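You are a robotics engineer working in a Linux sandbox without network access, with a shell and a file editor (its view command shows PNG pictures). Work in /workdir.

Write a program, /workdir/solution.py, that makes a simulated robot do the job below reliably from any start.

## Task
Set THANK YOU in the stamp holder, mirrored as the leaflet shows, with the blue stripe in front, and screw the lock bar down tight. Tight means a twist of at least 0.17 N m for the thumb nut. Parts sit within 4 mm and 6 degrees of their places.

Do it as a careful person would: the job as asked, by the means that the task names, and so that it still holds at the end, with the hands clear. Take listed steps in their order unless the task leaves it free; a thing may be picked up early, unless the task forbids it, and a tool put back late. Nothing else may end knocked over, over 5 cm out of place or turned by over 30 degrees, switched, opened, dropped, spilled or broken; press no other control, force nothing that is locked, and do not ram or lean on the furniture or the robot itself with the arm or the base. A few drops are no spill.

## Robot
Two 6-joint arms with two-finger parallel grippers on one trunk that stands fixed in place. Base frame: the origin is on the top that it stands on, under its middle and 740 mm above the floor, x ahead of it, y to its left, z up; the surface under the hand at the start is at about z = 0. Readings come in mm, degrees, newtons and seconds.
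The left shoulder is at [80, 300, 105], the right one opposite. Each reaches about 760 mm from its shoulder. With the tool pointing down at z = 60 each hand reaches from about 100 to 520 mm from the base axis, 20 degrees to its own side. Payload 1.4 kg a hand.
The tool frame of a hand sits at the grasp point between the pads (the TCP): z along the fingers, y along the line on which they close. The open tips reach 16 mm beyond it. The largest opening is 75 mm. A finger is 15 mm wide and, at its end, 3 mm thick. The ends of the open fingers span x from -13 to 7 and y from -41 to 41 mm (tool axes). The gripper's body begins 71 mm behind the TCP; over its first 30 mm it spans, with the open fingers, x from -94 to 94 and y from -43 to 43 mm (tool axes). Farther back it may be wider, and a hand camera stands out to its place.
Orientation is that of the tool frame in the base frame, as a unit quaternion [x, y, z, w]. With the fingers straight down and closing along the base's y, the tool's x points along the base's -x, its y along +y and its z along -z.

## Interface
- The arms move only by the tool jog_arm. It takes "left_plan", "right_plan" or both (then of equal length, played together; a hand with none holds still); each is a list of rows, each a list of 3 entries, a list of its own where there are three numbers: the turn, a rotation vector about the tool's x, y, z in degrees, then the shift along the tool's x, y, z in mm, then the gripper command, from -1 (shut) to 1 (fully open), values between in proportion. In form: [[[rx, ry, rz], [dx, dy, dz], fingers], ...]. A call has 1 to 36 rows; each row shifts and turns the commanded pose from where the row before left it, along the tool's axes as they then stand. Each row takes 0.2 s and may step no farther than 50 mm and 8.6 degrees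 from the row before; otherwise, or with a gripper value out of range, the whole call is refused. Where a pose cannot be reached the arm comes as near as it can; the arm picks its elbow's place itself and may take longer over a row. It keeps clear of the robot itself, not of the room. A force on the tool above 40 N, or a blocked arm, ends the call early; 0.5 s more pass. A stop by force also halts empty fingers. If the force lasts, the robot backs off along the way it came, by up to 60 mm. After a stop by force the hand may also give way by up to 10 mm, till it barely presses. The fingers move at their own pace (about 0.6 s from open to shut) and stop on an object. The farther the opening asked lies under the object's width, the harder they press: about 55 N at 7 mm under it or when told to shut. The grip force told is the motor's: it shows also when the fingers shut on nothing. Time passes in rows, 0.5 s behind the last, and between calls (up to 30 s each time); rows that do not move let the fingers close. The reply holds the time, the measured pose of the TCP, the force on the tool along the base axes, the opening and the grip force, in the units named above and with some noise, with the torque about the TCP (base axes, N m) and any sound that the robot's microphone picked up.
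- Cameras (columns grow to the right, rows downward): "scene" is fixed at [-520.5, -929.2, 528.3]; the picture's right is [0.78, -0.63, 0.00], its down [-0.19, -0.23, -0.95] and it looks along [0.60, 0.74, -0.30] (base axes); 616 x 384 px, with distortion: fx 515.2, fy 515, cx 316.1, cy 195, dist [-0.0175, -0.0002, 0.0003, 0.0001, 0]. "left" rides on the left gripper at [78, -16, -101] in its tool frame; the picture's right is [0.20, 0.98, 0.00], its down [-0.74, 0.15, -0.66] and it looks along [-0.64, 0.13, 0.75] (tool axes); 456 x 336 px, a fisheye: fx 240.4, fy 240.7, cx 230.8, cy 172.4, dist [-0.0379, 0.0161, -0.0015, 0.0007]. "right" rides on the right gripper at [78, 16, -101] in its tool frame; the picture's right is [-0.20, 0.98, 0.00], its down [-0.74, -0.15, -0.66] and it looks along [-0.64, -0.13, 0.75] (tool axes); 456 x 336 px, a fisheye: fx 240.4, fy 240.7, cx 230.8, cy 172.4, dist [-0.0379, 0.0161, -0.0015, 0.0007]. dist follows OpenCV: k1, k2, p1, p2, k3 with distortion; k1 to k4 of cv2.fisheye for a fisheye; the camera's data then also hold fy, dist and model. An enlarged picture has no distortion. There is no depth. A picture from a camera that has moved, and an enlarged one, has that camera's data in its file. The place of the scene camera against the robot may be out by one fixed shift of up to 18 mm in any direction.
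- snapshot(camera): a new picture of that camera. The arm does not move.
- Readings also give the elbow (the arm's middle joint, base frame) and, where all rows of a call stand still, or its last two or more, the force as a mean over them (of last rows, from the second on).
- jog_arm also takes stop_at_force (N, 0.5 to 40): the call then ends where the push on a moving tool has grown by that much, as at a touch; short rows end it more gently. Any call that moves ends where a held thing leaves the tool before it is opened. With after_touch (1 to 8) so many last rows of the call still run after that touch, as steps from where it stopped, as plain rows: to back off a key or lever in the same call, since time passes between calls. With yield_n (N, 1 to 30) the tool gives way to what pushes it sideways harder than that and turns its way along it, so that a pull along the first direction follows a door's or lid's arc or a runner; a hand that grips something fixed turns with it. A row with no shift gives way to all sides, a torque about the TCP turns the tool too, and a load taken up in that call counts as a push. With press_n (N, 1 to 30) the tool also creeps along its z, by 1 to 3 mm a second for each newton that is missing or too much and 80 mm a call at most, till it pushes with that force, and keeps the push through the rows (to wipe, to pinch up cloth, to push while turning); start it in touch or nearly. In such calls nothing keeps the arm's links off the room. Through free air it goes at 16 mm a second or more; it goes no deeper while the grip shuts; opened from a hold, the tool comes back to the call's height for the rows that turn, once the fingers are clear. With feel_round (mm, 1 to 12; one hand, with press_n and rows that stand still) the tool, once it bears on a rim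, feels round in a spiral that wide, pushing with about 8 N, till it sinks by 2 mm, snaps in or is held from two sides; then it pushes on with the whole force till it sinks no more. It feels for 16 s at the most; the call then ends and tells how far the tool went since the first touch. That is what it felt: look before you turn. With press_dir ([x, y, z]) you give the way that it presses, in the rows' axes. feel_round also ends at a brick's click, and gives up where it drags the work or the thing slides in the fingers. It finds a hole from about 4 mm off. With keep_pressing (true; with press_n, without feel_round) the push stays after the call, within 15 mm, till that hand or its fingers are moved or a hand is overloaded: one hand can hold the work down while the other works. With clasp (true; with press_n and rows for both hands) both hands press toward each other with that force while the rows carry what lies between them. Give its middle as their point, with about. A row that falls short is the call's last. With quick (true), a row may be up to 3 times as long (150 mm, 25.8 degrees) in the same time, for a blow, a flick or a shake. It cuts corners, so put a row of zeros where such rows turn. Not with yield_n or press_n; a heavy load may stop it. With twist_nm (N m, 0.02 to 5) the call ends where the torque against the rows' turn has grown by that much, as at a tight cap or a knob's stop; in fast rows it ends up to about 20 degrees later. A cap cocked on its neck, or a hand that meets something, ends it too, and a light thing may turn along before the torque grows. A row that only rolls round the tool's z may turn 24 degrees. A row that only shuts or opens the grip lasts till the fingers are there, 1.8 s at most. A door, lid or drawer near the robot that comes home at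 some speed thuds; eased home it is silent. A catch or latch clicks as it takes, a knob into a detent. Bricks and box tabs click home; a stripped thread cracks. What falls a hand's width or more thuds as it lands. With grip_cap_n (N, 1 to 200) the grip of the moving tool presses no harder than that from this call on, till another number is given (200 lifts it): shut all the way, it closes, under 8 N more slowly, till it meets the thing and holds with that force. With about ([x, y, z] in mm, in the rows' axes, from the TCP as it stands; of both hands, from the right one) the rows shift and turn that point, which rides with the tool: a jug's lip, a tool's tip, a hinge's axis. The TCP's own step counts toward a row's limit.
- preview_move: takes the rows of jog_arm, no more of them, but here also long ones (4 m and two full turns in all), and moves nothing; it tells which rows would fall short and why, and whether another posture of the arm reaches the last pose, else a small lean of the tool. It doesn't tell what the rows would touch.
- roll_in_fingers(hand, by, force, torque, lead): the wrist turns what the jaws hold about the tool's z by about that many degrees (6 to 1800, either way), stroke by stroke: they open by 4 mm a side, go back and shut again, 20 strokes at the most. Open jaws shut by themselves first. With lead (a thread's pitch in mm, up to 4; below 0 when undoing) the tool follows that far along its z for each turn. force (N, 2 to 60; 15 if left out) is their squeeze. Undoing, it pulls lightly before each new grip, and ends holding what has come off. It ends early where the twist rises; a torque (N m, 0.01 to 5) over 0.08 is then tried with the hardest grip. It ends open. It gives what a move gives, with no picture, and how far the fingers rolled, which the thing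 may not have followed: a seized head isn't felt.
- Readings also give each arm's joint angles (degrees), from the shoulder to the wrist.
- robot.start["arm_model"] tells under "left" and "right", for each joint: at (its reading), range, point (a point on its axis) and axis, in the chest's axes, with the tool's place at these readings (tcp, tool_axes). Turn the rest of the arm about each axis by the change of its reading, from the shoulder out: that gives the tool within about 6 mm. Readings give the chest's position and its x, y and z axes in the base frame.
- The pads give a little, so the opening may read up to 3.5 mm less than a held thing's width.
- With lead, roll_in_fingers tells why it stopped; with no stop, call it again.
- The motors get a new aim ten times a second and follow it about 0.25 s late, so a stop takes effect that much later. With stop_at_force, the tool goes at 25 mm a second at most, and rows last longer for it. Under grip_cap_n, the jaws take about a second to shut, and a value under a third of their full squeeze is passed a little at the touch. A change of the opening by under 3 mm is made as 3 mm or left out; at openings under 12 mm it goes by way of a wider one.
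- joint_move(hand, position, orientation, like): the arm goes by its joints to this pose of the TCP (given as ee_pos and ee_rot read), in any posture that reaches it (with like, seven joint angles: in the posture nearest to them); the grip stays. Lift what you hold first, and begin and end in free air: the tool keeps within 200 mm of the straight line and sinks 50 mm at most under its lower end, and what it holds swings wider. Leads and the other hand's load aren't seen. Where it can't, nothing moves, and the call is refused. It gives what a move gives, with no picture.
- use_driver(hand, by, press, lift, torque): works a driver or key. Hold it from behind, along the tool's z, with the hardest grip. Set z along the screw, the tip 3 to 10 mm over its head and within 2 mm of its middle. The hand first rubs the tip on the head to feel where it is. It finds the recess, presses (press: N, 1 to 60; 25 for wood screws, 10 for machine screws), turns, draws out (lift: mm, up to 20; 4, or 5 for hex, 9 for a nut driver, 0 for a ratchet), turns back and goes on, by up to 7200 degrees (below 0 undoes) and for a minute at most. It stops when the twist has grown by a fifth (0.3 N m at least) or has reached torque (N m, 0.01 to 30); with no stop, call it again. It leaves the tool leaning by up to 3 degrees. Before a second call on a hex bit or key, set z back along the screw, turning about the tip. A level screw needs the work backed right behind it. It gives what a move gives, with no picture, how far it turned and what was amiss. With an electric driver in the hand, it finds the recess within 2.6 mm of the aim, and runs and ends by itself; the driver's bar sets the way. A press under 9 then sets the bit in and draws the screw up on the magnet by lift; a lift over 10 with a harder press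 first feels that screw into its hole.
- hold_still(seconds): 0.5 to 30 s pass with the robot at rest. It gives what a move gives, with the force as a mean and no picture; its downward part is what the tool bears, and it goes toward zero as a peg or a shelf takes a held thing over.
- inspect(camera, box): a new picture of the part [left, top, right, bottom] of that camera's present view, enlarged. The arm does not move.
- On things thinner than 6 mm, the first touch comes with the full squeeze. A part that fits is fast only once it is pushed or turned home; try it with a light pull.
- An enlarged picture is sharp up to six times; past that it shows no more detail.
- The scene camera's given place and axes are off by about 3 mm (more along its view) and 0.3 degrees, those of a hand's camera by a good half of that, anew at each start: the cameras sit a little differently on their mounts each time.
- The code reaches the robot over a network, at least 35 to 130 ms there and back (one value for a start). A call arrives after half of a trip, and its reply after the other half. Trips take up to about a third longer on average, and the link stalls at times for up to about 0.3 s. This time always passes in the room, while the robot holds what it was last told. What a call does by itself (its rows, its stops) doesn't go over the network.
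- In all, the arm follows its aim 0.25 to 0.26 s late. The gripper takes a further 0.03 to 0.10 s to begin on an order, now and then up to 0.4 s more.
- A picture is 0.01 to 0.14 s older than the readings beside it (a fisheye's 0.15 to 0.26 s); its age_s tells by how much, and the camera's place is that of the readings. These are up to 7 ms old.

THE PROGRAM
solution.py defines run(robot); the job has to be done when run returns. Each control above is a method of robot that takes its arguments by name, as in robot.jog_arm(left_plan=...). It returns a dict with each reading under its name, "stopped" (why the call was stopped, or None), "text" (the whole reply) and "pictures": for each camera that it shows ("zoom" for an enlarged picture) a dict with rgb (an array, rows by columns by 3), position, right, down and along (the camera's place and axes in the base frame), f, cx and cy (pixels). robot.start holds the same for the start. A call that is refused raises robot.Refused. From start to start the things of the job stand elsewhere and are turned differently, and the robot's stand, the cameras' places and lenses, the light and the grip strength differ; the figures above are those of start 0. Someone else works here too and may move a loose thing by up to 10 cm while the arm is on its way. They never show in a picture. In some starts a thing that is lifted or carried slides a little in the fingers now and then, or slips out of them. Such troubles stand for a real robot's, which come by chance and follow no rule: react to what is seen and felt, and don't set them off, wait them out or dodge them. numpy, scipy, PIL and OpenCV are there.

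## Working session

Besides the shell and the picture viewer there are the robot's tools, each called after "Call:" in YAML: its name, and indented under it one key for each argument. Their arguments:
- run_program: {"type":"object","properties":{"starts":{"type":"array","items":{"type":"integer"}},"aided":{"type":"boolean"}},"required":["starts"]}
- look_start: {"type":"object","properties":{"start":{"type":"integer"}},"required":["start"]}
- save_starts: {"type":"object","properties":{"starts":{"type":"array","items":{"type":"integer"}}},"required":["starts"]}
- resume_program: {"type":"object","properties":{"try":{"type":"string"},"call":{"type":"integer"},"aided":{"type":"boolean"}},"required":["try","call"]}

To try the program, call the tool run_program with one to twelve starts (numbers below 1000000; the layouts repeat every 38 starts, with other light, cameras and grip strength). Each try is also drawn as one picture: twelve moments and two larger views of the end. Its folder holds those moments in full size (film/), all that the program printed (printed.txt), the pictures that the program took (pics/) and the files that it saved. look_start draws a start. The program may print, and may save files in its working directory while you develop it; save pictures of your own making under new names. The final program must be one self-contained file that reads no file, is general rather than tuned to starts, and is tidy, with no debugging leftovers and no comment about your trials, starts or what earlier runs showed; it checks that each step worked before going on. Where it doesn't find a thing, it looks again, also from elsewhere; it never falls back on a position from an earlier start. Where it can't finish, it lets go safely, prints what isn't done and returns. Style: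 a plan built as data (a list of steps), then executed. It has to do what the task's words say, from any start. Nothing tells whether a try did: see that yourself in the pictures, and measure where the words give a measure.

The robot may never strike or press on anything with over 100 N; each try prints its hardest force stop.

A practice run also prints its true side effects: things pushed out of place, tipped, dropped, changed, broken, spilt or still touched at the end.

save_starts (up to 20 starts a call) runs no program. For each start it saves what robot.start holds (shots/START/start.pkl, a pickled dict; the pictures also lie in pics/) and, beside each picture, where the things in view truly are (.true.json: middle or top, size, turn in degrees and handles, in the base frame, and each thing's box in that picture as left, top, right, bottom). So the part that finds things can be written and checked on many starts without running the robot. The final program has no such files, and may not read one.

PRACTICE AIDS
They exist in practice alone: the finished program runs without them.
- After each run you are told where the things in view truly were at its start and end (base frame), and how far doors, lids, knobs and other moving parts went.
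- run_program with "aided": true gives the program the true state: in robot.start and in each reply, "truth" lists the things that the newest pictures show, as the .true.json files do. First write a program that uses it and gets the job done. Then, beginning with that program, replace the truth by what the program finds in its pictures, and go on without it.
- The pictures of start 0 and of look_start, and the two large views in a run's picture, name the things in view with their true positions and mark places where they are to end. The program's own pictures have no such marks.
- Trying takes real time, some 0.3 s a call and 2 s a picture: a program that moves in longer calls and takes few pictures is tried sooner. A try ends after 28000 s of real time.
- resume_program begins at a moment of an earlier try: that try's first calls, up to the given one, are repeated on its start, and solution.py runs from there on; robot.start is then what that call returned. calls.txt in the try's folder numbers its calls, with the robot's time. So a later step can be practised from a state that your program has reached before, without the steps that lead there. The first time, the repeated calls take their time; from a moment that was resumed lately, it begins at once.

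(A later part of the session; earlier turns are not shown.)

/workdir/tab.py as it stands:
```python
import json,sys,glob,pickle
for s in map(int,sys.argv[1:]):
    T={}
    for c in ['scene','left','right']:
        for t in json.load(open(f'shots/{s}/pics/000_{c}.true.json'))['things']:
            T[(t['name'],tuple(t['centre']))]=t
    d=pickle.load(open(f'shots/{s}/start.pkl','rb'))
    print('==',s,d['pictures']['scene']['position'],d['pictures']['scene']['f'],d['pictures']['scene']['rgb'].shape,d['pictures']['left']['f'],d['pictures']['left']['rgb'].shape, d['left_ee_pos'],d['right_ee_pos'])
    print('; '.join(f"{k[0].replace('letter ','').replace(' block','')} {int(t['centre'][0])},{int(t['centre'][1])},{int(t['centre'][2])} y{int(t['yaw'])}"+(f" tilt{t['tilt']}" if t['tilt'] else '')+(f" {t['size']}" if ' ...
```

View /workdir/pics/sheet1.png

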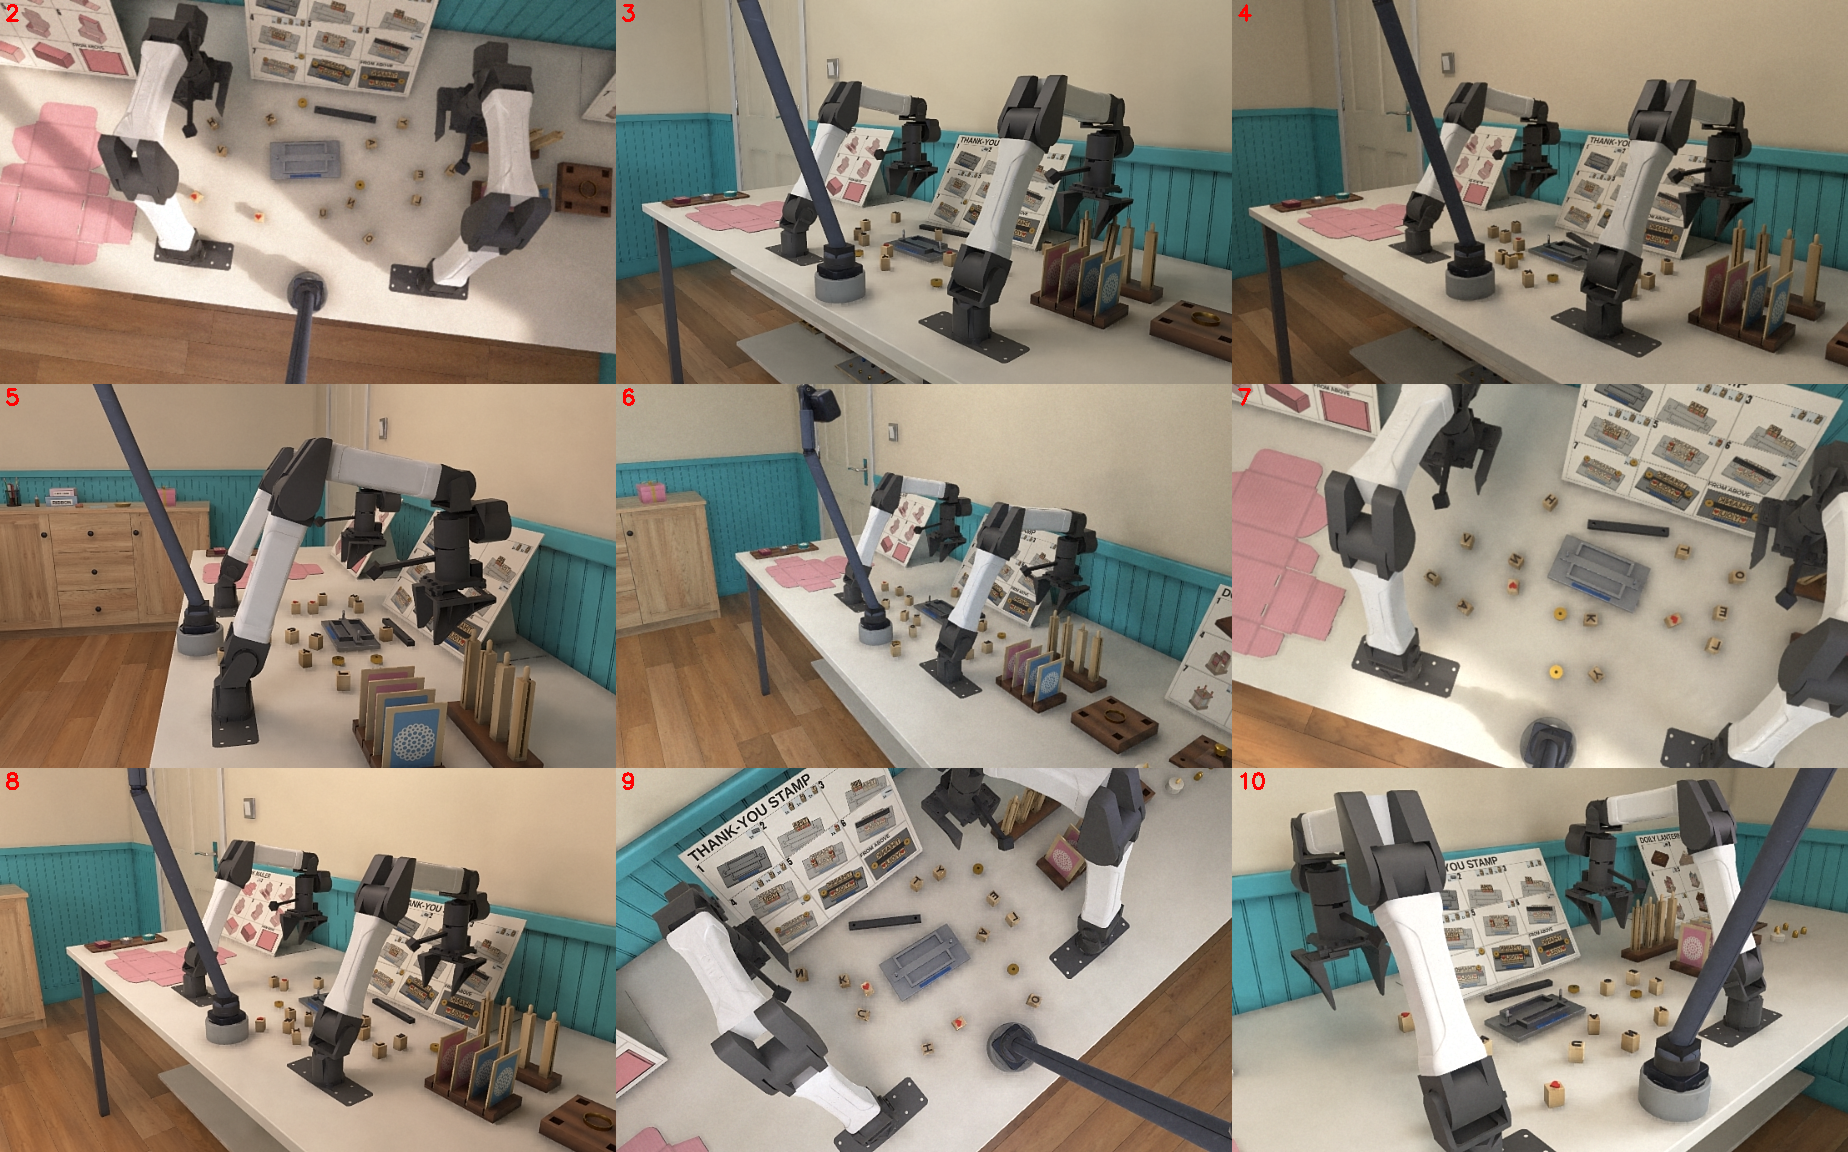

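```bash
cd /workdir; python3 - <<'E'
import pickle,numpy as np,cv2
def sheet(ss,fn):
    ims=[]
    for s in ss:
        d=pickle.load(open(f'shots/{s}/start.pkl','rb'))
        im=d['pictures']['scene']['rgb'][:,:,::-1].copy()
        cv2.putText(im,str(s),(5,20),0,0.7,(0,0,255),2)
        ims.append(im)
    rows=[np.hstack(ims[i:i+3]) for i in range(0,len(ims),3)]
    cv2.imwrite(fn,np.vstack(rows))
sheet([18,22,28,30,31,34,35,32,37],'pics/sheet2.png')
E
python3 tab.py 28 31 34 35 22 30
cat > solution.py <<'E'
def run(robot):
    for box in ([60,10,310,170],[60,60,190,180],[150,20,310,150],[190,90,320,180],[110,110,240,210],[230,130,370,240]):
        r=robot.inspect(camera='scene',box=box)
        p=r['pictures']['zoom']
        print({k:(v if k!='rgb' else v.shape) for k,v in p.items()})
    print(r['text'])
    print([m for m in dir(robot) if not m.startswith('_')])
E
```

```text
== 28 [-331.4 -598.6  586. ] 454.2 (384, 616, 3) 240.4 (336, 456, 3) [187.9, 630.7, 105.3] [399.0, -294.0, 120.8]
heart 46,678,17 y-106; heart 63,620,17 y-37; lantern post 385,-77,80 y-90 [18.0, 18.0, 149.0]; a 223,118,17 y91; h 385,669,17 y44; k 188,655,17 y73; n 217,701,17 y-7; o 231,476,17 y143; t 218,424,17 y149; u 296,625,17 y16; v 275,715,17 y-89; y 259,342,17 y-92; lock bar 426,445,6 y-96 [164.0, 18.0, 12.0]; stamp holder 321,482,21 y85 [180.0, 97.0, 42.0]; thumb nut 192,368,7 y49 [25.0, 25.0, 13.0]; thumb nut 328,302,7 y8 [25.0, 25.0, 13.0]
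== 31 [ 100.  -783.9  323.1] 515.2 (384, 616, 3) 240.4 (336, 456, 3) [398.2, 293.9, 114.4] [397.4, -294.1, 122.6]
heart 165,-58,17 y-146; heart 219,-59,17 y38; lantern post 435,-383,80 y90 [18.0, 18.0, 149.0]; a 157,75,17 y-162; h 313,338,17 y-162; k 378,206,17 y174; n 325,209,17 y3; o 342,-193,17 y-175; t 133,-203,17 y35; u 432,232,17 y112; v 325,265,17 y-89; y 366,-100,17 y-82; lock bar 478,50,6 y-100 [164.0, 18.0, 12.0]; stamp holder 331,37,21 y-1 [180.0, 97.0, 42.0]; thumb nut 295,-59,7 y68 [25.0, 25.0, 13.0]; thumb nut 445,-218,7 y-143 [25.0, 25.0, 13.0]
== 34 [ -90.1  -32.7 1038.8] 401.2 (384, 616, 3) 240.4 (336, 456, 3) [399.1, 293.2, 123.3] [388.1, -220.5, 124.7]
heart 1,162,17 y-149; heart 254,260,17 y-137; lantern post 385,-333,80 y90 [18.0, 18.0, 149.0]; a 198,107,17 y-103; e 275,-195,17 y-87; h 367,292,17 y-40; k 296,206,17 y15; n 183,159,17 y180; o 387,-249,17 y-10; t 56,176,17 y14; u 337,160,17 y-172; y 312,113,17 y-4; lock bar 406,79,6 y-89 [164.0, 18.0, 12.0]; stamp holder 274,-11,21 y-164 [180.0, 97.0, 42.0]; thumb nut 151,116,7 y-84 [25.0, 25.0, 13.0]; thumb nut 242,128,7 y92 [25.0, 25.0, 13.0]
== 35 [ -855.1 -1093.6   476.9] 515.2 (384, 616, 3) 240.4 (336, 456, 3) [398.0, 293.4, 113.1] [387.8, -219.2, 121.7]
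heart 230,226,17 y127; heart 448,314,17 y-23; a 446,-104,17 y-125; e 325,-195,17 y-87; h 396,235,17 y-87; k 255,359,17 y133; n 333,193,17 y152; o 506,-164,17 y30; t 306,-119,17 y-153; u 148,132,17 y56; v 325,315,17 y-89; y 202,-49,17 y-168; lock bar 453,120,6 y-81 [164.0, 18.0, 12.0]; stamp holder 334,32,21 y-112 [180.0, 97.0, 42.0]; thumb nut 114,-12,7 y-135 [25.0, 25.0, 13.0]; thumb nut 158,44,7 y60 [25.0, 25.0, 13.0]
== 22 [-319.4 -716.4  309. ] 515.2 (384, 616, 3) 240.4 (336, 456, 3) [397.7, 292.5, 112.6] [398.1, -293.6, 121.2]
heart 299,191,17 y107; heart 444,256,17 y-115; lantern post 435,-383,80 y90 [18.0, 18.0, 149.0]; a 199,52,17 y36; h 458,190,17 y174; k 247,150,17 y137; n 268,310,17 y47; o 306,-137,17 y101; t 183,-15,17 y109; u 91,122,17 y88; v 325,265,17 y-89; y 320,-327,17 y13; lock bar 476,63,6 y92 [164.0, 18.0, 12.0]; stamp holder 338,8,21 y102 [180.0, 97.0, 42.0]; thumb nut 101,-83,7 y-126 [25.0, 25.0, 13.0]; thumb nut 482,-250,7 y-113 [25.0, 25.0, 13.0]
== 30 [-346.1  594.4  390.3] 515.2 (384, 616, 3) 240.4 (336, 456, 3) [397.5, 293.4, 118.9] [399.3, -294.4, 126.3]
heart 462,-217,17 y81; lantern post 435,-433,80 y90 [18.0, 18.0, 149.0]; a 433,-298,17 y-93; e 325,-295,17 y-87; h 219,-59,17 y112; k 216,-186,17 y178; n 237,206,17 y65; o 371,-277,17 y-178; t 267,-8,17 y103; u 137,49,17 y74; v 325,215,17 y-89; y 166,-33,17 y-25; lock bar 455,-57,6 y-89 [164.0, 18.0, 12.0]; stamp holder 363,23,21 y85 [180.0, 97.0, 42.0]; thumb nut 281,-250,7 y-47 [25.0, 25.0, 13.0]; thumb nut 402,-186,7 y8 [25.0, 25.0, 13.0]
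```

Call:
run_program:
  starts: [9]

```text
start 9: the program ran to its end; ended at 0 s after 6 calls; force stops 0; side effects: none; picture: runs/004_start9/film.png
truly, at the start (base frame, mm): stamp holder middle [261.0, 19.0, 21.0], turned -97.0 degrees; letter t block middle [416.0, -83.0, 17.0], turned -168.0 degrees; letter h block middle [111.0, 135.0, 17.0], turned -26.0 degrees; letter a block middle [225.0, -119.0, 17.0], turned 112.0 degrees; letter n block middle [408.0, 246.0, 17.0], turned -119.0 degrees; letter k block middle [338.0, 182.0, 17.0], turned 64.0 degrees; heart block middle [292.0, 154.0, 17.0], turned -97.0 degrees; letter y block middle [404.0, -142.0, 17.0], turned -178.0 degrees; letter o block middle [43.0, -104.0, 17.0], turned 117.0 degrees; letter u block middle [254.0, 196.0, 17.0], turned 127.0 degrees; heart block middle [109.0, 51.0, 17.0], turned -7.0 degrees; lock bar middle [391.0, 30.0, 6.0], turned 57.0 degrees; thumb nut middle [356.0, -221.0, 7.0], turned 26.0 degrees; thumb nut middle [123.0, -119.0, 7.0], turned -177.0 degrees; lantern post middle [385.0, -333.0, 80.0], turned 90.0 degrees; letter v block middle [275.0, 315.0, 17.0], turned -89.0 degrees
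truly, at the end (base frame, mm): stamp holder middle [261.0, 19.0, 21.0], turned -97.0 degrees; letter t block middle [416.0, -83.0, 17.0], turned -168.0 degrees; letter h block middle [111.0, 135.0, 17.0], turned -26.0 degrees; letter a block middle [225.0, -119.0, 17.0], turned 112.0 degrees; letter n block middle [408.0, 246.0, 17.0], turned -119.0 degrees; letter k block middle [338.0, 182.0, 17.0], turned 64.0 degrees; heart block middle [292.0, 154.0, 17.0], turned -97.0 degrees; letter y block middle [404.0, -142.0, 17.0], turned -178.0 degrees; letter o block middle [43.0, -104.0, 17.0], turned 117.0 degrees; letter u block middle [254.0, 196.0, 17.0], turned 127.0 degrees; heart block middle [109.0, 51.0, 17.0], turned -7.0 degrees; lock bar middle [391.0, 30.0, 6.0], turned 57.0 degrees; thumb nut middle [356.0, -221.0, 7.0], turned 26.0 degrees; thumb nut middle [123.0, -119.0, 7.0], turned -177.0 degrees; lantern post middle [385.0, -333.0, 80.0], turned 90.0 degrees; letter v block middle [275.0, 315.0, 17.0], turned -89.0 degrees
{'position': array([ 53.3, 163. , 931.4]), 'right': array([-0.6376, -0.7704,  0.    ]), 'down': array([-0.7446,  0.6162, -0.2569]), 'along': array([ 0.1979, -0.1638, -0.9664]), 'f': 1023.6, 'cx': 622.4, 'cy': 444.3, 'age_s': 0.136, 'rgb': (385, 616, 3)}
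{'position': array([ 53.3, 163. , 931.4]), 'right': array([-0.6376, -0.7704,  0.    ]), 'down': array([-0.7446,  0.6162, -0.2569]), 'along': array([ 0.1979, -0.1638, -0.9664]), 'f': 1368.8, 'cx': 918.7, 'cy': 432.7, 'age_s': 0.116, 'rgb': (385, 616, 3)}
{'position': array([ 53.3, 163. , 931.4]), 'right': array([-0.6376, -0.7704,  0.    ]), 'down': array([-0.7446,  0.6162, -0.2569]), 'along': array([ 0.1979, -0.1638, -0.9664]), 'f': 1265.8, 'cx': 562.2, 'cy': 517.2, 'age_s': 0.129, 'rgb': (385, 616, 3)}
{'position': array([ 53.3, 163. , 931.4]), 'right': array([-0.6376, -0.7704,  0.    ]), 'down': array([-0.7446,  0.6162, -0.2569]), 'along': array([ 0.1979, -0.1638, -0.9664]), 'f': 1837.7, 'cx': 569.2, 'cy': 449.1, 'age_s': 0.133, 'rgb': (385, 616, 3)}
{'position': array([ 53.3, 163. , 931.4]), 'right': array([-0.6376, -0.7704,  0.    ]), 'down': array([-0.7446,  0.6162, -0.2569]), 'along': array([ 0.1979, -0.1638, -0.9664]), 'f': 1649.9, 'cx': 850.2, 'cy': 327.3, 'age_s': 0.136, 'rgb': (385, 616, 3)}
{'position': array([ 53.3, 163. , 931.4]), 'right': array([-0.6376, -0.7704,  0.    ]), 'down': array([-0.7446,  0.6162, -0.2569]), 'along': array([ 0.1979, -0.1638, -0.9664]), 'f': 1505.9, 'cx': 364.3, 'cy': 227.5, 'age_s': 0.116, 'rgb': (385, 616, 3)}
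3.49 times; it has an f, cx and cy of its own
['Refused', 'start']
```

View /workdir/pics/sheet2.png

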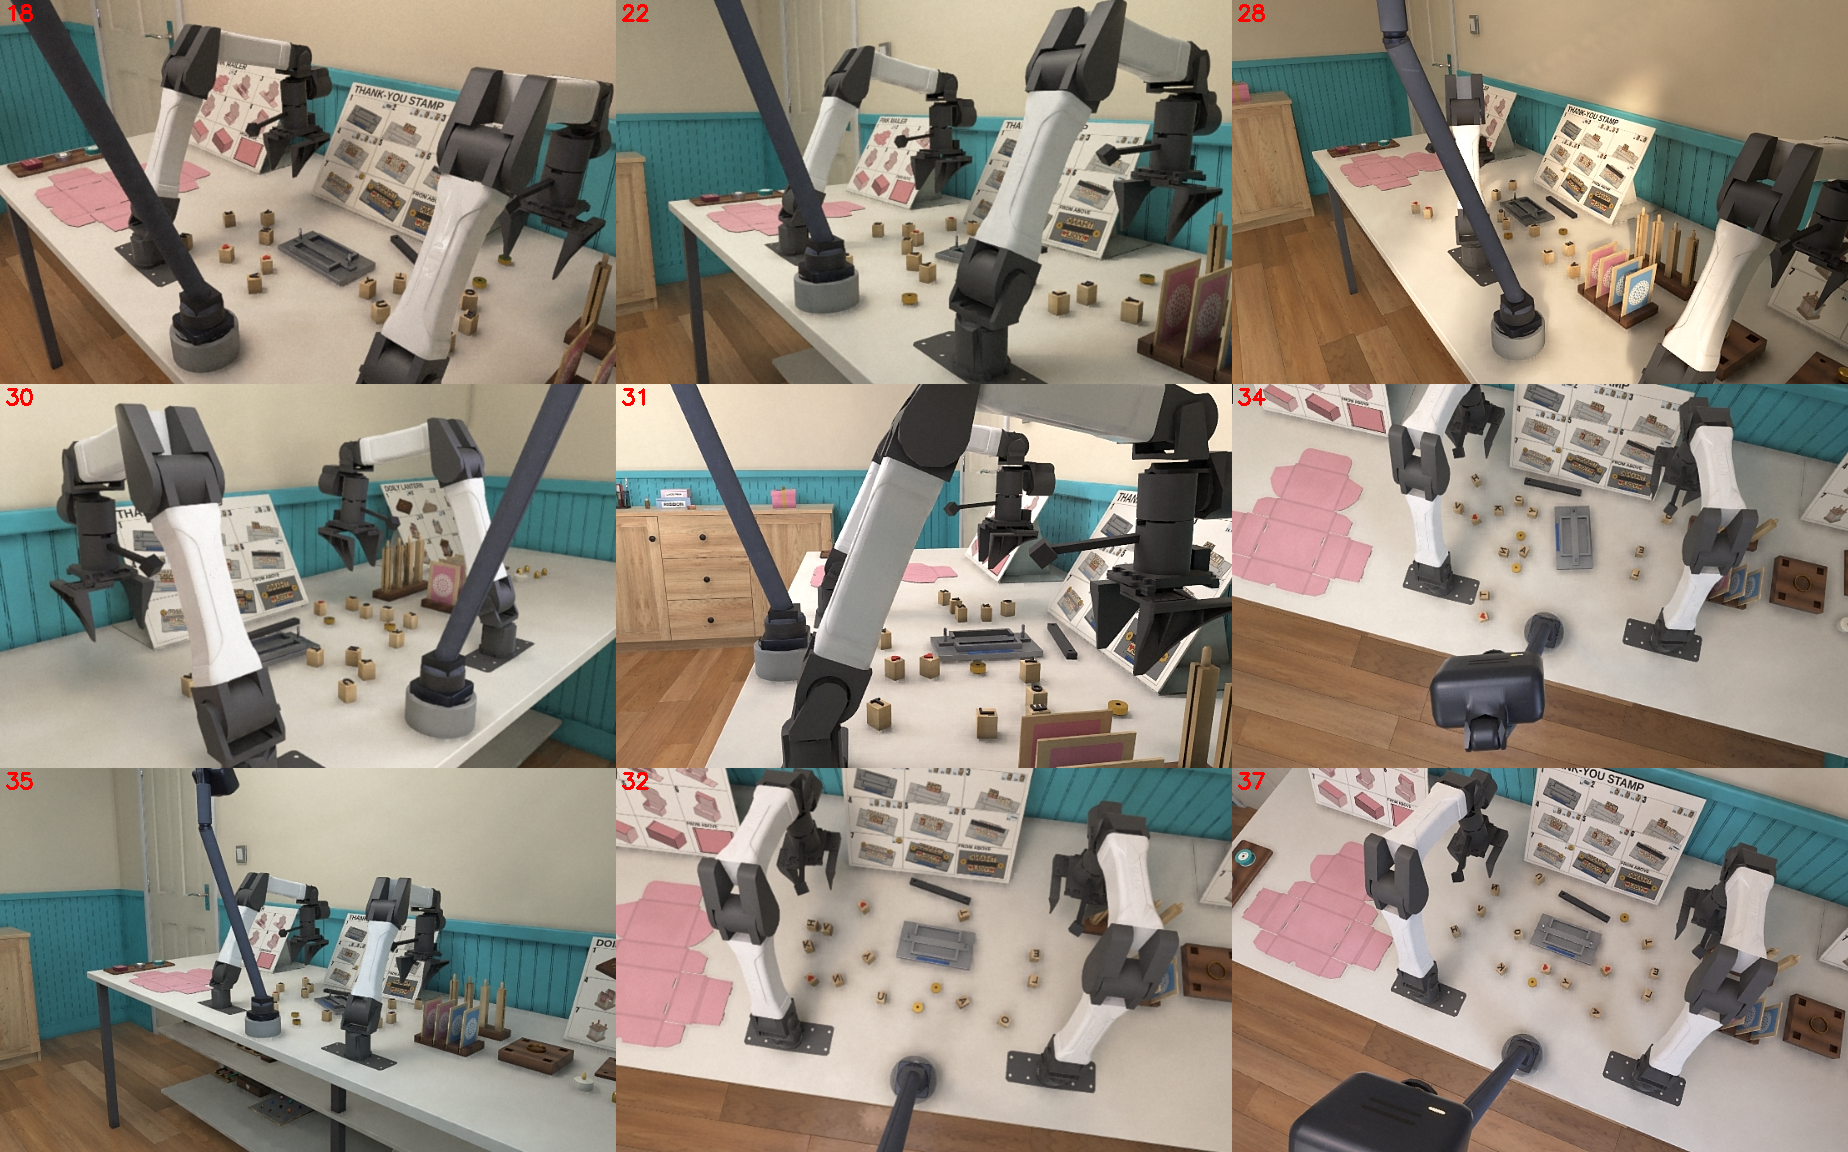

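```bash
cd /workdir; ls runs/004_start9 runs/004_start9/pics; cat runs/004_start9/calls.txt; python3 - <<'E'
import cv2,glob,numpy as np
f=sorted(glob.glob('runs/004_start9/pics/*zoom*.png'))
ims=[cv2.imread(x) for x in f]
cv2.imwrite('pics/leaf.png',np.vstack([np.hstack(ims[:3]),np.hstack(ims[3:6])]))
E
```

```text
runs/004_start9:
calls.txt
film
film.png
pics
printed.txt
solution.py

runs/004_start9/pics:
000_left.json
000_left.png
000_right.json
000_right.png
000_scene.json
000_scene.png
001_zoom.json
001_zoom.png
002_zoom.json
002_zoom.png
003_zoom.json
003_zoom.png
004_zoom.json
004_zoom.png
005_zoom.json
005_zoom.png
006_zoom.json
006_zoom.png
1 0.1 s inspect
2 0.1 s inspect
3 0.2 s inspect
4 0.3 s inspect
5 0.3 s inspect
6 0.4 s inspect
```

View /workdir/pics/leaf.png

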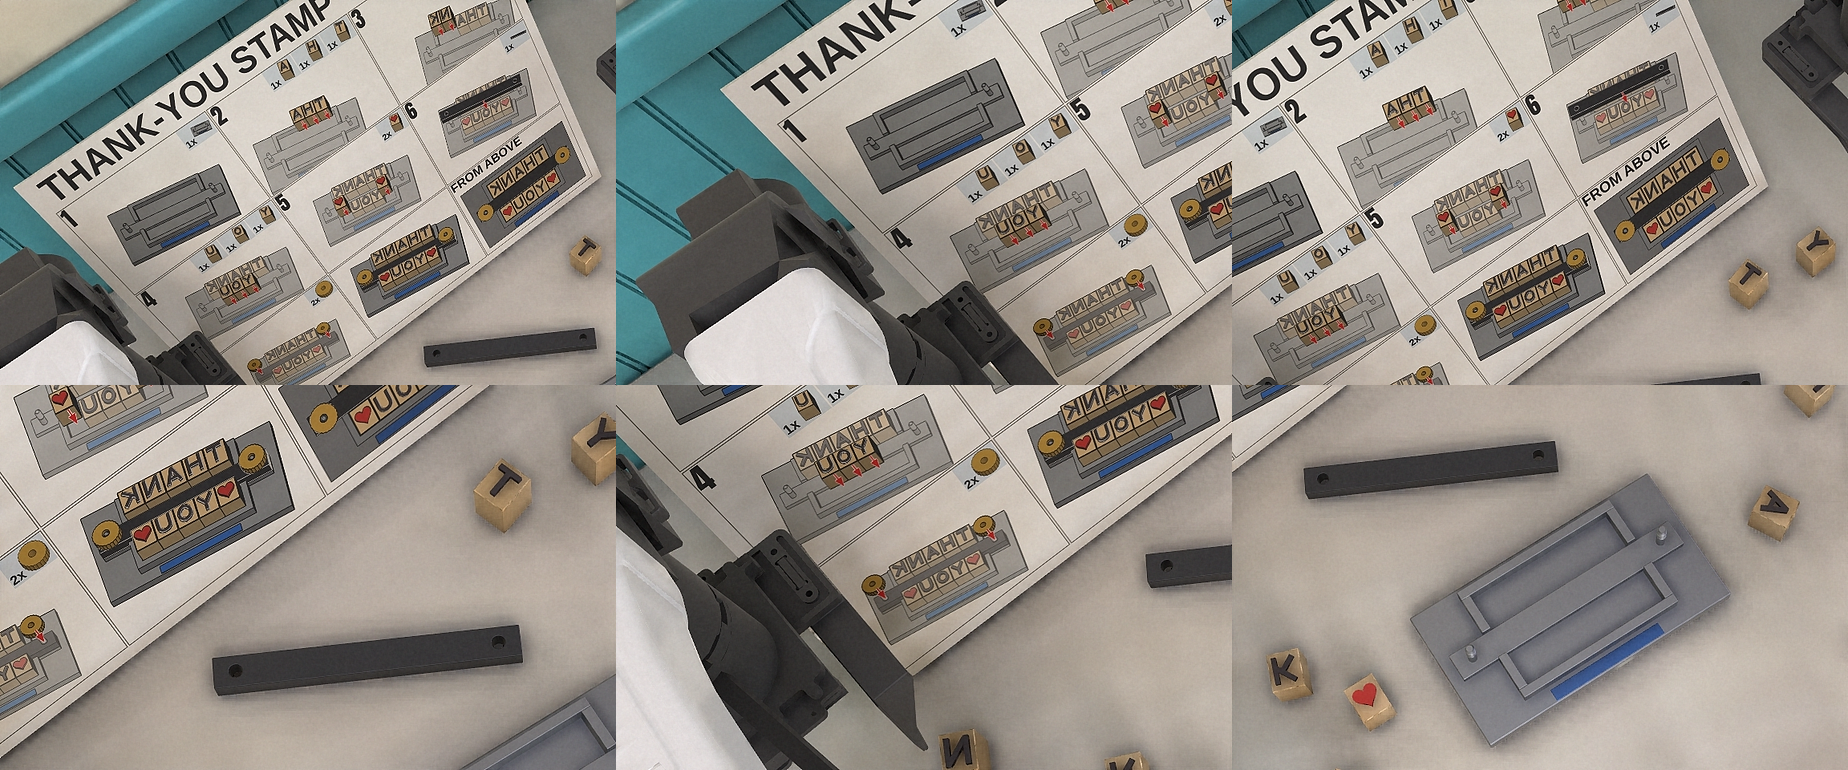

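View /workdir/runs/004_start9/film.png

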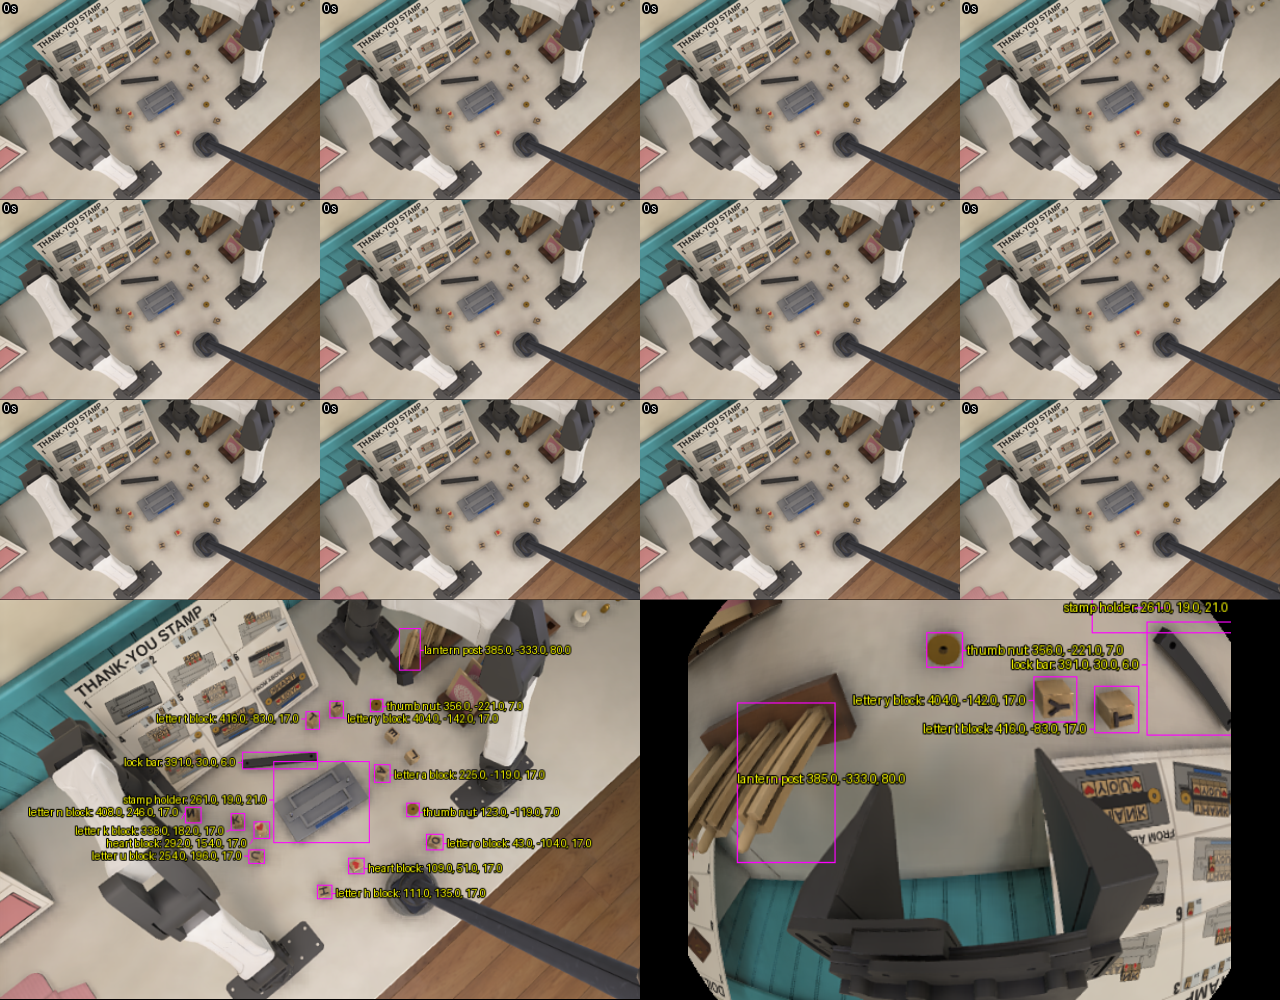

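```bash
cd /workdir; cat > solution.py <<'E'
import numpy as np, time, os, sys
def run(robot):
    print(os.getcwd(), sys.version, os.cpu_count(), os.path.exists('/workdir/tab.py'))
    def show(tag,r,t0):
        print(tag,'%.1fs'%(time.time()-t0),r['clock'],r['left_ee_pos'],r['left_ee_rot'],r['left_joint angles'],r['left_force'],r['left_gripper_width'],r['stopped'],list(r.get('pictures',{}).keys()))
    def jog(tag,rows,**k):
        t0=time.time(); r=robot.jog_arm(left_plan=rows,**k); show(tag,r,t0); return r
    show('start',robot.start,time.time())
    Z=[[0,0,0],[0,0,0],1]
    for i in range(2): r=jog('zero',[Z])
    print(r['text']); print(r.keys())
    for i in range(6): jog('y+1',[[[0,0,0],[0,1,0],1]])
    for i in range(6): jog('y-1',[[[0,0,0],[0,-1,0],1]])
    for i in range(6): jog('x+1',[[[0,0,0],[1,0,0],1]])
    for i in range(6): jog('z+2',[[[0,0,0],[0,0,2],1]])
    for i in range(6): jog('z-4',[[[0,0,0],[0,0,-4],1]])
    jog('x+100',[[[0,0,0],[25,0,0],1]]*4)
    jog('zero',[Z])
    t0=time.time(); r=robot.hold_still(seconds=1); show('hold',r,t0)
    t0=time.time(); r=robot.snapshot(camera='left'); show('snap',r,t0) if 'left_ee_pos' in r else print(r.keys(),time.time()-t0)
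    t0=time.time(); r=robot.inspect(camera='left',box=[100,0,328,168]); print(r.keys(),time.time()-t0,{k:(v if k!='rgb' else v.shape) for k,v in r['pictures']['zoom'].items()})
    r=robot.preview_move(left_plan=[[[0,0,0],[-300,0,0],1]]); print(r)
E
```

```text
(no output)
```

Call:
run_program:
  starts: [9]

```text
start 9: the program ran to its end; ended at 29 s after 38 calls; force stops 0; side effects: none; picture: runs/005_start9/film.png
truly, at the start (base frame, mm): stamp holder middle [261.0, 19.0, 21.0], turned -97.0 degrees; letter t block middle [416.0, -83.0, 17.0], turned -168.0 degrees; letter h block middle [111.0, 135.0, 17.0], turned -26.0 degrees; letter a block middle [225.0, -119.0, 17.0], turned 112.0 degrees; letter n block middle [408.0, 246.0, 17.0], turned -119.0 degrees; letter k block middle [338.0, 182.0, 17.0], turned 64.0 degrees; heart block middle [292.0, 154.0, 17.0], turned -97.0 degrees; letter y block middle [404.0, -142.0, 17.0], turned -178.0 degrees; letter o block middle [43.0, -104.0, 17.0], turned 117.0 degrees; letter u block middle [254.0, 196.0, 17.0], turned 127.0 degrees; heart block middle [109.0, 51.0, 17.0], turned -7.0 degrees; lock bar middle [391.0, 30.0, 6.0], turned 57.0 degrees; thumb nut middle [356.0, -221.0, 7.0], turned 26.0 degrees; thumb nut middle [123.0, -119.0, 7.0], turned -177.0 degrees; lantern post middle [385.0, -333.0, 80.0], turned 90.0 degrees; letter v block middle [275.0, 315.0, 17.0], turned -89.0 degrees
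truly, at the end (base frame, mm): stamp holder middle [261.0, 19.0, 21.0], turned -97.0 degrees; letter t block middle [416.0, -83.0, 17.0], turned -168.0 degrees; letter h block middle [111.0, 135.0, 17.0], turned -26.0 degrees; letter a block middle [225.0, -119.0, 17.0], turned 112.0 degrees; letter n block middle [408.0, 246.0, 17.0], turned -119.0 degrees; letter k block middle [338.0, 182.0, 17.0], turned 64.0 degrees; heart block middle [292.0, 154.0, 17.0], turned -97.0 degrees; letter y block middle [404.0, -142.0, 17.0], turned -178.0 degrees; letter o block middle [43.0, -104.0, 17.0], turned 117.0 degrees; letter u block middle [254.0, 196.0, 17.0], turned 127.0 degrees; heart block middle [109.0, 51.0, 17.0], turned -7.0 degrees; lock bar middle [391.0, 30.0, 6.0], turned 57.0 degrees; thumb nut middle [356.0, -221.0, 7.0], turned 26.0 degrees; thumb nut middle [123.0, -119.0, 7.0], turned -177.0 degrees; letter v block middle [275.0, 315.0, 17.0], turned -89.0 degrees; lantern post middle [385.0, -333.0, 80.0], turned 90.0 degrees
, 0.4, -0.3] 75.0 None []
z+2 0.3s 19.7 [392.4, 292.6, 95.9] [-0.003, 1.0, -0.005, -0.016] [0.8, 25.1, 0.0, 80.8, 75.9, 89.3, 1.1] [2.0, 0.1, 0.7] 75.0 None []
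z+2 0.4s 20.5 [391.5, 292.7, 92.9] [-0.003, 1.0, -0.005, -0.017] [0.8, 25.1, 0.0, 81.5, 75.4, 89.3, 1.1] [3.4, 0.8, -0.4] 75.0 None []
z-4 0.3s 21.3 [391.3, 292.9, 93.0] [-0.003, 1.0, -0.005, -0.017] [0.8, 25.1, 0.0, 81.5, 75.4, 89.3, 1.1] [1.2, 0.2, -1.0] 75.0 None []
z-4 0.3s 22.1 [391.0, 293.0, 93.3] [-0.004, 1.0, -0.005, -0.018] [0.7, 25.1, 0.0, 81.5, 75.5, 89.3, 1.1] [0.2, -0.3, -0.5] 75.0 None []
z-4 0.5s 22.8 [391.7, 293.0, 97.5] [-0.003, 1.0, -0.005, -0.017] [0.7, 25.0, 0.0, 80.5, 76.3, 89.3, 1.1] [0.0, 0.5, -0.8] 75.0 None []
z-4 0.4s 23.6 [392.4, 293.0, 101.7] [-0.003, 1.0, -0.005, -0.017] [0.7, 25.0, 0.0, 79.6, 77.2, 89.3, 1.1] [0.1, 0.9, -1.0] 75.0 None []
z-4 0.3s 24.4 [392.6, 293.0, 106.6] [-0.004, 1.0, -0.005, -0.015] [0.7, 25.0, 0.0, 78.5, 78.2, 89.3, 1.1] [0.2, -0.2, -1.0] 75.0 None []
z-4 0.3s 25.2 [394.5, 292.9, 112.4] [-0.003, 1.0, -0.005, -0.011] [0.7, 25.0, 0.0, 77.1, 79.2, 89.3, 1.1] [0.1, -0.6, -1.6] 75.0 None []
x+100 0.6s 26.6 [290.6, 294.0, 123.5] [-0.003, 1.0, -0.005, -0.015] [0.8, 2.1, 0.0, 103.2, 76.4, 89.3, 1.1] [1.9, -0.1, 0.6] 75.0 None []
zero 0.3s 27.3 [292.0, 294.2, 122.2] [-0.003, 1.0, -0.005, -0.011] [0.8, 2.1, 0.0, 103.4, 75.8, 89.3, 1.1] [1.9, 0.2, 0.9] 75.0 None []
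hold 0.8s 28.9 [291.9, 294.2, 122.1] [-0.003, 1.0, -0.005, -0.012] [0.8, 2.0, 0.0, 103.5, 75.8, 89.3, 1.1] [2.5, 1.0, 1.0] 75.0 None []
dict_keys(['stopped', 'text', 'taken', 'pictures']) 0.4818120002746582
dict_keys(['stopped', 'text', '1.42 times; it has an f, cx and cy of its own', 'pictures']) 0.366166353225708 {'position': array([216. , 278.6, 225.2]), 'right': array([-0.207 ,  0.9783, -0.0053]), 'down': array([0.7534, 0.1628, 0.637 ]), 'along': array([ 0.6241,  0.1279, -0.7709]), 'f': 340.5, 'cx': 269.7, 'cy': 408.5, 'age_s': 0.237, 'rgb': (456, 456, 3)}
{'stopped': None, 'text': 'left hand would fall short: row 1 (row 1: joint 4 at its end (1 is at the shoulder); short by 143.0 mm and 0.0 degrees; no clear posture reaches the last pose from here; it does with the tool turned by [0.0, -30.0, 0.0] degrees about the base axes)', 'left hand would fall short': 'row 1 (row 1: joint 4 at its end (1 is at the shoulder); short by 143.0 mm and 0.0 degrees; no clear posture reaches the last pose from here; it does with the tool turned by [0.0, -30.0, 0.0] degrees about the base axes)', 'pictures': {}}
```

```bash
cd /workdir; head -42 runs/005_start9/printed.txt | cut -c1-200; ls runs/005_start9/pics
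```

```text
/workdir/runs/005_start9 3.13.15 (main, Aug  5 2026, 12:25:43) [GCC 15.3.0] 2 True
start 0.0s 0.0 [399.4, 293.1, 110.2] [-0.003, 1.0, -0.005, -0.003] [0.7, 25.2, 0.0, 77.1, 78.0, 89.4, 1.1] [0.1, 0.1, 0.9] 75.0 None ['scene', 'right', 'left']
zero 0.3s 0.8 [399.5, 292.7, 110.2] [-0.003, 1.0, -0.006, -0.003] [0.7, 25.2, 0.0, 77.1, 77.9, 89.3, 1.1] [0.1, -0.8, 0.5] 75.0 None []
zero 0.3s 1.6 [399.5, 292.7, 110.2] [-0.003, 1.0, -0.006, -0.003] [0.7, 25.2, 0.0, 77.1, 77.9, 89.3, 1.1] [0.5, -0.9, 0.0] 75.0 None []
clock: 1.6
left_ee_pos: [399.5, 292.7, 110.2]
left_ee_rot: [-0.003, 1.0, -0.006, -0.003]
left_force: [0.5, -0.9, 0.0]
left_mean force: [0.18, 0.17, 0.13]
left_ft_torque: [0.03, -0.02, -0.01]
left_gripper_width: 75.0
left_grasp_force: 0.0
left_joint angles: [0.7, 25.2, 0.0, 77.1, 77.9, 89.3, 1.1]
left_elbow: [191.8, 298.2, 344.2]
right_ee_pos: [389.8, -220.4, 126.6]
right_ee_rot: [-0.004, 1.0, 0.004, -0.012]
right_force: [0.4, 0.3, 0.2]
right_mean force: [0.12, 0.13, -0.22]
right_ft_torque: [0.02, 0.0, 0.02]
right_gripper_width: 75.0
right_grasp_force: 0.1
right_joint angles: [11.8, 26.2, 0.0, 72.1, 83.0, 89.3, 11.3]
right_elbow: [193.8, -272.1, 342.0]
left joints allow a turn about the tool's z of: [120.0, -120.0]
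chest position: [0.0, -0.0, 105.0]
chest axes: [[1.0, 0.0, 0.0], [0.0, 1.0, 0.0], [0.0, 0.0, 1.0]]
dict_keys(['stopped', 'text', 'clock', 'left_ee_pos', 'left_ee_rot', 'left_force', 'left_mean force', 'left_ft_torque', 'left_gripper_width', 'left_grasp_force', 'left_joint angles', 'left_elbow', 'ri
y+1 0.3s 2.3 [399.5, 293.2, 110.2] [-0.003, 1.0, -0.006, -0.003] [0.7, 25.2, 0.0, 77.1, 77.9, 89.3, 1.1] [0.6, 0.6, 0.6] 75.0 None []
y+1 0.3s 3.1 [399.4, 293.5, 110.1] [-0.003, 1.0, -0.005, -0.003] [0.6, 25.2, 0.0, 77.1, 77.9, 89.3, 1.1] [-0.3, -0.4, -0.2] 75.0 None []
y+1 0.4s 3.9 [399.3, 293.9, 110.4] [-0.004, 1.0, -0.005, -0.003] [0.6, 25.2, 0.0, 77.1, 77.9, 89.3, 1.0] [0.3, -0.7, 0.3] 75.0 None []
y+1 0.3s 4.7 [399.3, 293.9, 110.4] [-0.004, 1.0, -0.005, -0.003] [0.6, 25.2, 0.0, 77.1, 77.9, 89.3, 1.0] [0.4, -0.5, 0.4] 75.0 None []
y+1 0.4s 5.5 [399.4, 294.1, 110.5] [-0.004, 1.0, -0.005, -0.003] [0.6, 25.2, 0.0, 77.1, 77.9, 89.4, 1.0] [0.1, 0.4, 0.5] 75.0 None []
y+1 0.5s 6.2 [399.5, 294.1, 110.4] [-0.004, 1.0, -0.005, -0.002] [0.5, 25.2, 0.0, 77.1, 77.9, 89.4, 1.0] [1.0, -1.1, 0.5] 75.0 None []
y-1 0.4s 7.0 [399.5, 294.2, 110.4] [-0.004, 1.0, -0.005, -0.002] [0.5, 25.2, 0.0, 77.1, 77.9, 89.4, 1.0] [0.2, 0.2, 0.5] 75.0 None []
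y-1 0.4s 7.8 [399.4, 294.1, 110.3] [-0.004, 1.0, -0.005, -0.002] [0.5, 25.2, 0.0, 77.1, 77.9, 89.3, 1.0] [0.8, -1.0, 1.0] 75.0 None []
y-1 0.3s 8.6 [399.4, 294.1, 110.3] [-0.004, 1.0, -0.005, -0.003] [0.5, 25.2, 0.0, 77.2, 77.9, 89.3, 1.0] [0.4, -1.0, 0.2] 75.0 None []
y-1 0.3s 9.4 [399.2, 294.0, 110.3] [-0.004, 1.0, -0.005, -0.003] [0.6, 25.2, 0.0, 77.2, 77.9, 89.3, 1.0] [-0.2, -0.5, -0.1] 75.0 None []
y-1 0.4s 10.1 [399.2, 293.5, 110.3] [-0.003, 1.0, -0.006, -0.003] [0.6, 25.2, 0.0, 77.2, 77.9, 89.3, 1.1] [0.5, -0.7, 0.6] 75.0 None []
y-1 0.3s 10.9 [399.3, 292.8, 110.0] [-0.003, 1.0, -0.006, -0.003] [0.7, 25.2, 0.0, 77.2, 77.9, 89.3, 1.1] [-0.7, -0.2, -0.8] 75.0 None []
x+1 0.5s 11.7 [399.4, 292.7, 110.1] [-0.003, 1.0, -0.006, -0.003] [0.7, 25.2, 0.0, 77.2, 77.9, 89.3, 1.1] [0.1, -0.6, 0.1] 75.0 None []
x+1 0.4s 12.5 [399.4, 292.3, 110.1] [-0.003, 1.0, -0.006, -0.003] [0.8, 25.2, 0.0, 77.2, 77.9, 89.3, 1.1] [1.8, 0.1, 1.0] 75.0 None []
x+1 0.4s 13.3 [399.5, 292.8, 110.3] [-0.004, 1.0, -0.006, -0.002] [0.7, 25.2, 0.0, 77.1, 77.9, 89.3, 1.1] [1.6, 0.8, 1.4] 75.0 None []
000_left.json
000_left.png
000_right.json
000_right.png
000_scene.json
000_scene.png
041_left.json
041_left.png
042_zoom.json
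042_zoom.png
```

```bash
cd /workdir; mkdir -p dev; cat > dev/kin.py <<'E'
import numpy as np
from scipy.spatial.transform import Rotation as Rot
SIDE={'left':1,'right':-1}
def rx(a): c,s=np.cos(np.radians(a)),np.sin(np.radians(a)); return np.array([[1,0,0],[0,c,-s],[0,s,c]])
def ry(a): c,s=np.cos(np.radians(a)),np.sin(np.radians(a)); return np.array([[c,0,s],[0,1,0],[-s,0,c]])
def rz(a): c,s=np.cos(np.radians(a)),np.sin(np.radians(a)); return np.array([[c,-s,0],[s,c,0],[0,0,1]])
L1,L2,BEND,L3=264.0,np.hypot(245,60),np.degrees(np.arctan2(60,245)),74.0
TOOL=np.array([44.0,0,166.4])
LO=np.array([-148,-88,2,-88,2,-118.]);HI=np.array([173,118,175,88,178,118.])
def T_(R,p):
    T=np.eye(4);T[:3,:3]=R;T[:3,3]=p;return T
def fk(hand,q):
    s=SIDE[hand]; A=rz(-s*q[0]); P=q[1]+q[2]+q[3]
    loc=np.array([20,0,105.])+L1*ry(q[1])[:,2]+L2*ry(q[1]+q[2]-BEND)[:,2]+L3*ry(P)[:,2]
    R=A@ry(P)@rx(-s*(q[4]-90))@rz(-s*q[5])
    return T_(R,np.array([60,300.*s,0])+A@loc+R@TOOL)
def ik(hand,T):
    s=SIDE[hand]; R=T[:3,:3]; W=T[:3,3]-R@TOOL-[60,300.*s,0]
    az=np.degrees(np.arctan2(W[1],W[0])); M=rz(-az)@R
    a=-np.degrees(np.arcsin(np.clip(M[1,2],-1,1))); P=np.degrees(np.arctan2(M[0,2],M[2,2]))%360; b=np.degrees(np.arctan2(M[1,0],M[1,1]))
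    v=rz(-az)@W-[20,0,105.]-L3*ry(P)[:,2]; d=np.hypot(v[0],v[2])
    c=(d*d-L1*L1-L2*L2)/(2*L1*L2)
    if abs(c)>1: return None
    e=np.arccos(c); q2=np.degrees(np.arctan2(v[0],v[2])-np.arctan2(L2*np.sin(e),L1+L2*np.cos(e))); q3=np.degrees(e)+BEND
    return np.array([-s*az,q2,q3,P-q2-q3,90-s*a,-s*b])
def meas(r,hand): return T_(Rot.from_quat(r[hand+'_ee_rot']).as_matrix(),r[hand+'_ee_pos'])
def qread(r,hand): return np.delete(np.array(r[hand+'_joint angles']),2)
def down(x,y,z,yaw=0,tilt=0): return T_(rz(yaw)@ry(180+tilt),[x,y,z])
def rows(T0,Ts,g):
    out=[]
    for T in Ts:
        D=np.linalg.inv(T0)@T
        out.append([np.degrees(Rot.from_matrix(D[:3,:3]).as_rotvec()).tolist(),D[:3,3].tolist(),g]); T0=T
    return out
E
cat > dev/logw.py <<'E'
import pickle,time
class Log:
    def __init__(s,robot):
        s.r=robot; s.start=robot.start; s.Refused=robot.Refused; s.log=[('start',{},robot.start,None)]; s.tag=None
    def __getattr__(s,n):
        def f(**k):
            r=getattr(s.r,n)(**k); s.log.append((n,k,r,s.tag)); return r
        return f
    def save(s): pickle.dump(s.log,open('log.pkl','wb'))
E
python3 - <<'E'
import sys; sys.path.insert(0,'/workdir/dev')
from kin import *
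import pickle
E=[]
for s in range(38):
    d=pickle.load(open(f'/workdir/shots/{s}/start.pkl','rb'))
    for h in SIDE:
        m=d['arm_model'][h]; q=np.delete(m['at'],2); T=fk(h,q)
        E.append(np.r_[T[:3,3]-m['tcp']-[0,0,105],(T[:3,:3].T-np.array(m['tool_axes'])).ravel().max(),ik(h,meas(d,h))-q])
E=np.array(E); np.set_printoptions(precision=3,suppress=True); print(E.mean(0),E.std(0))
E
cat > solution.py <<'E'
import sys; sys.path.insert(0,'/workdir/dev')
from kin import *
from logw import Log
np.set_printoptions(precision=2,suppress=True,linewidth=200)
def run(robot):
    robot=Log(robot); h='left'
    T=down(280,80,100,-20)
    r=robot.joint_move(hand=h,position=T[:3,3].tolist(),orientation=Rot.from_matrix(T[:3,:3]).as_quat().tolist())
    print(r['text'][:300]); q0=ik(h,T); print(q0, ik(h,meas(r,h))-q0)
    C=T
    def go(qs):
        nonlocal C
        Ts=[fk(h,q) for q in qs]; robot.tag=qs[-1]
        r=robot.jog_arm(left_plan=rows(C,Ts,1)); C=Ts[-1]
        print(qs[-1]-q0, ik(h,meas(r,h))-q0, qread(r,h)-q0,r['left_force']); return r
    go([q0])
    for k in list(range(1,9))+list(range(7,-9,-1))+list(range(-7,1)):
        go([q0+0.4*k*np.array([1,1,-1,1,1,1])])
    for k in range(2):
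        r=robot.joint_move(hand=h,position=T[:3,3].tolist(),orientation=Rot.from_matrix(T[:3,:3]).as_quat().tolist()); print('jm',r['clock'],ik(h,meas(r,h))-q0)
    robot.save()
E
```

```text
[-0.004  0.003 -0.134  0.    -0.002  0.002 -0.031  0.029 -0.001  0.002] [0.033 0.036 0.033 0.    0.024 0.057 0.074 0.068 0.039 0.056]
```

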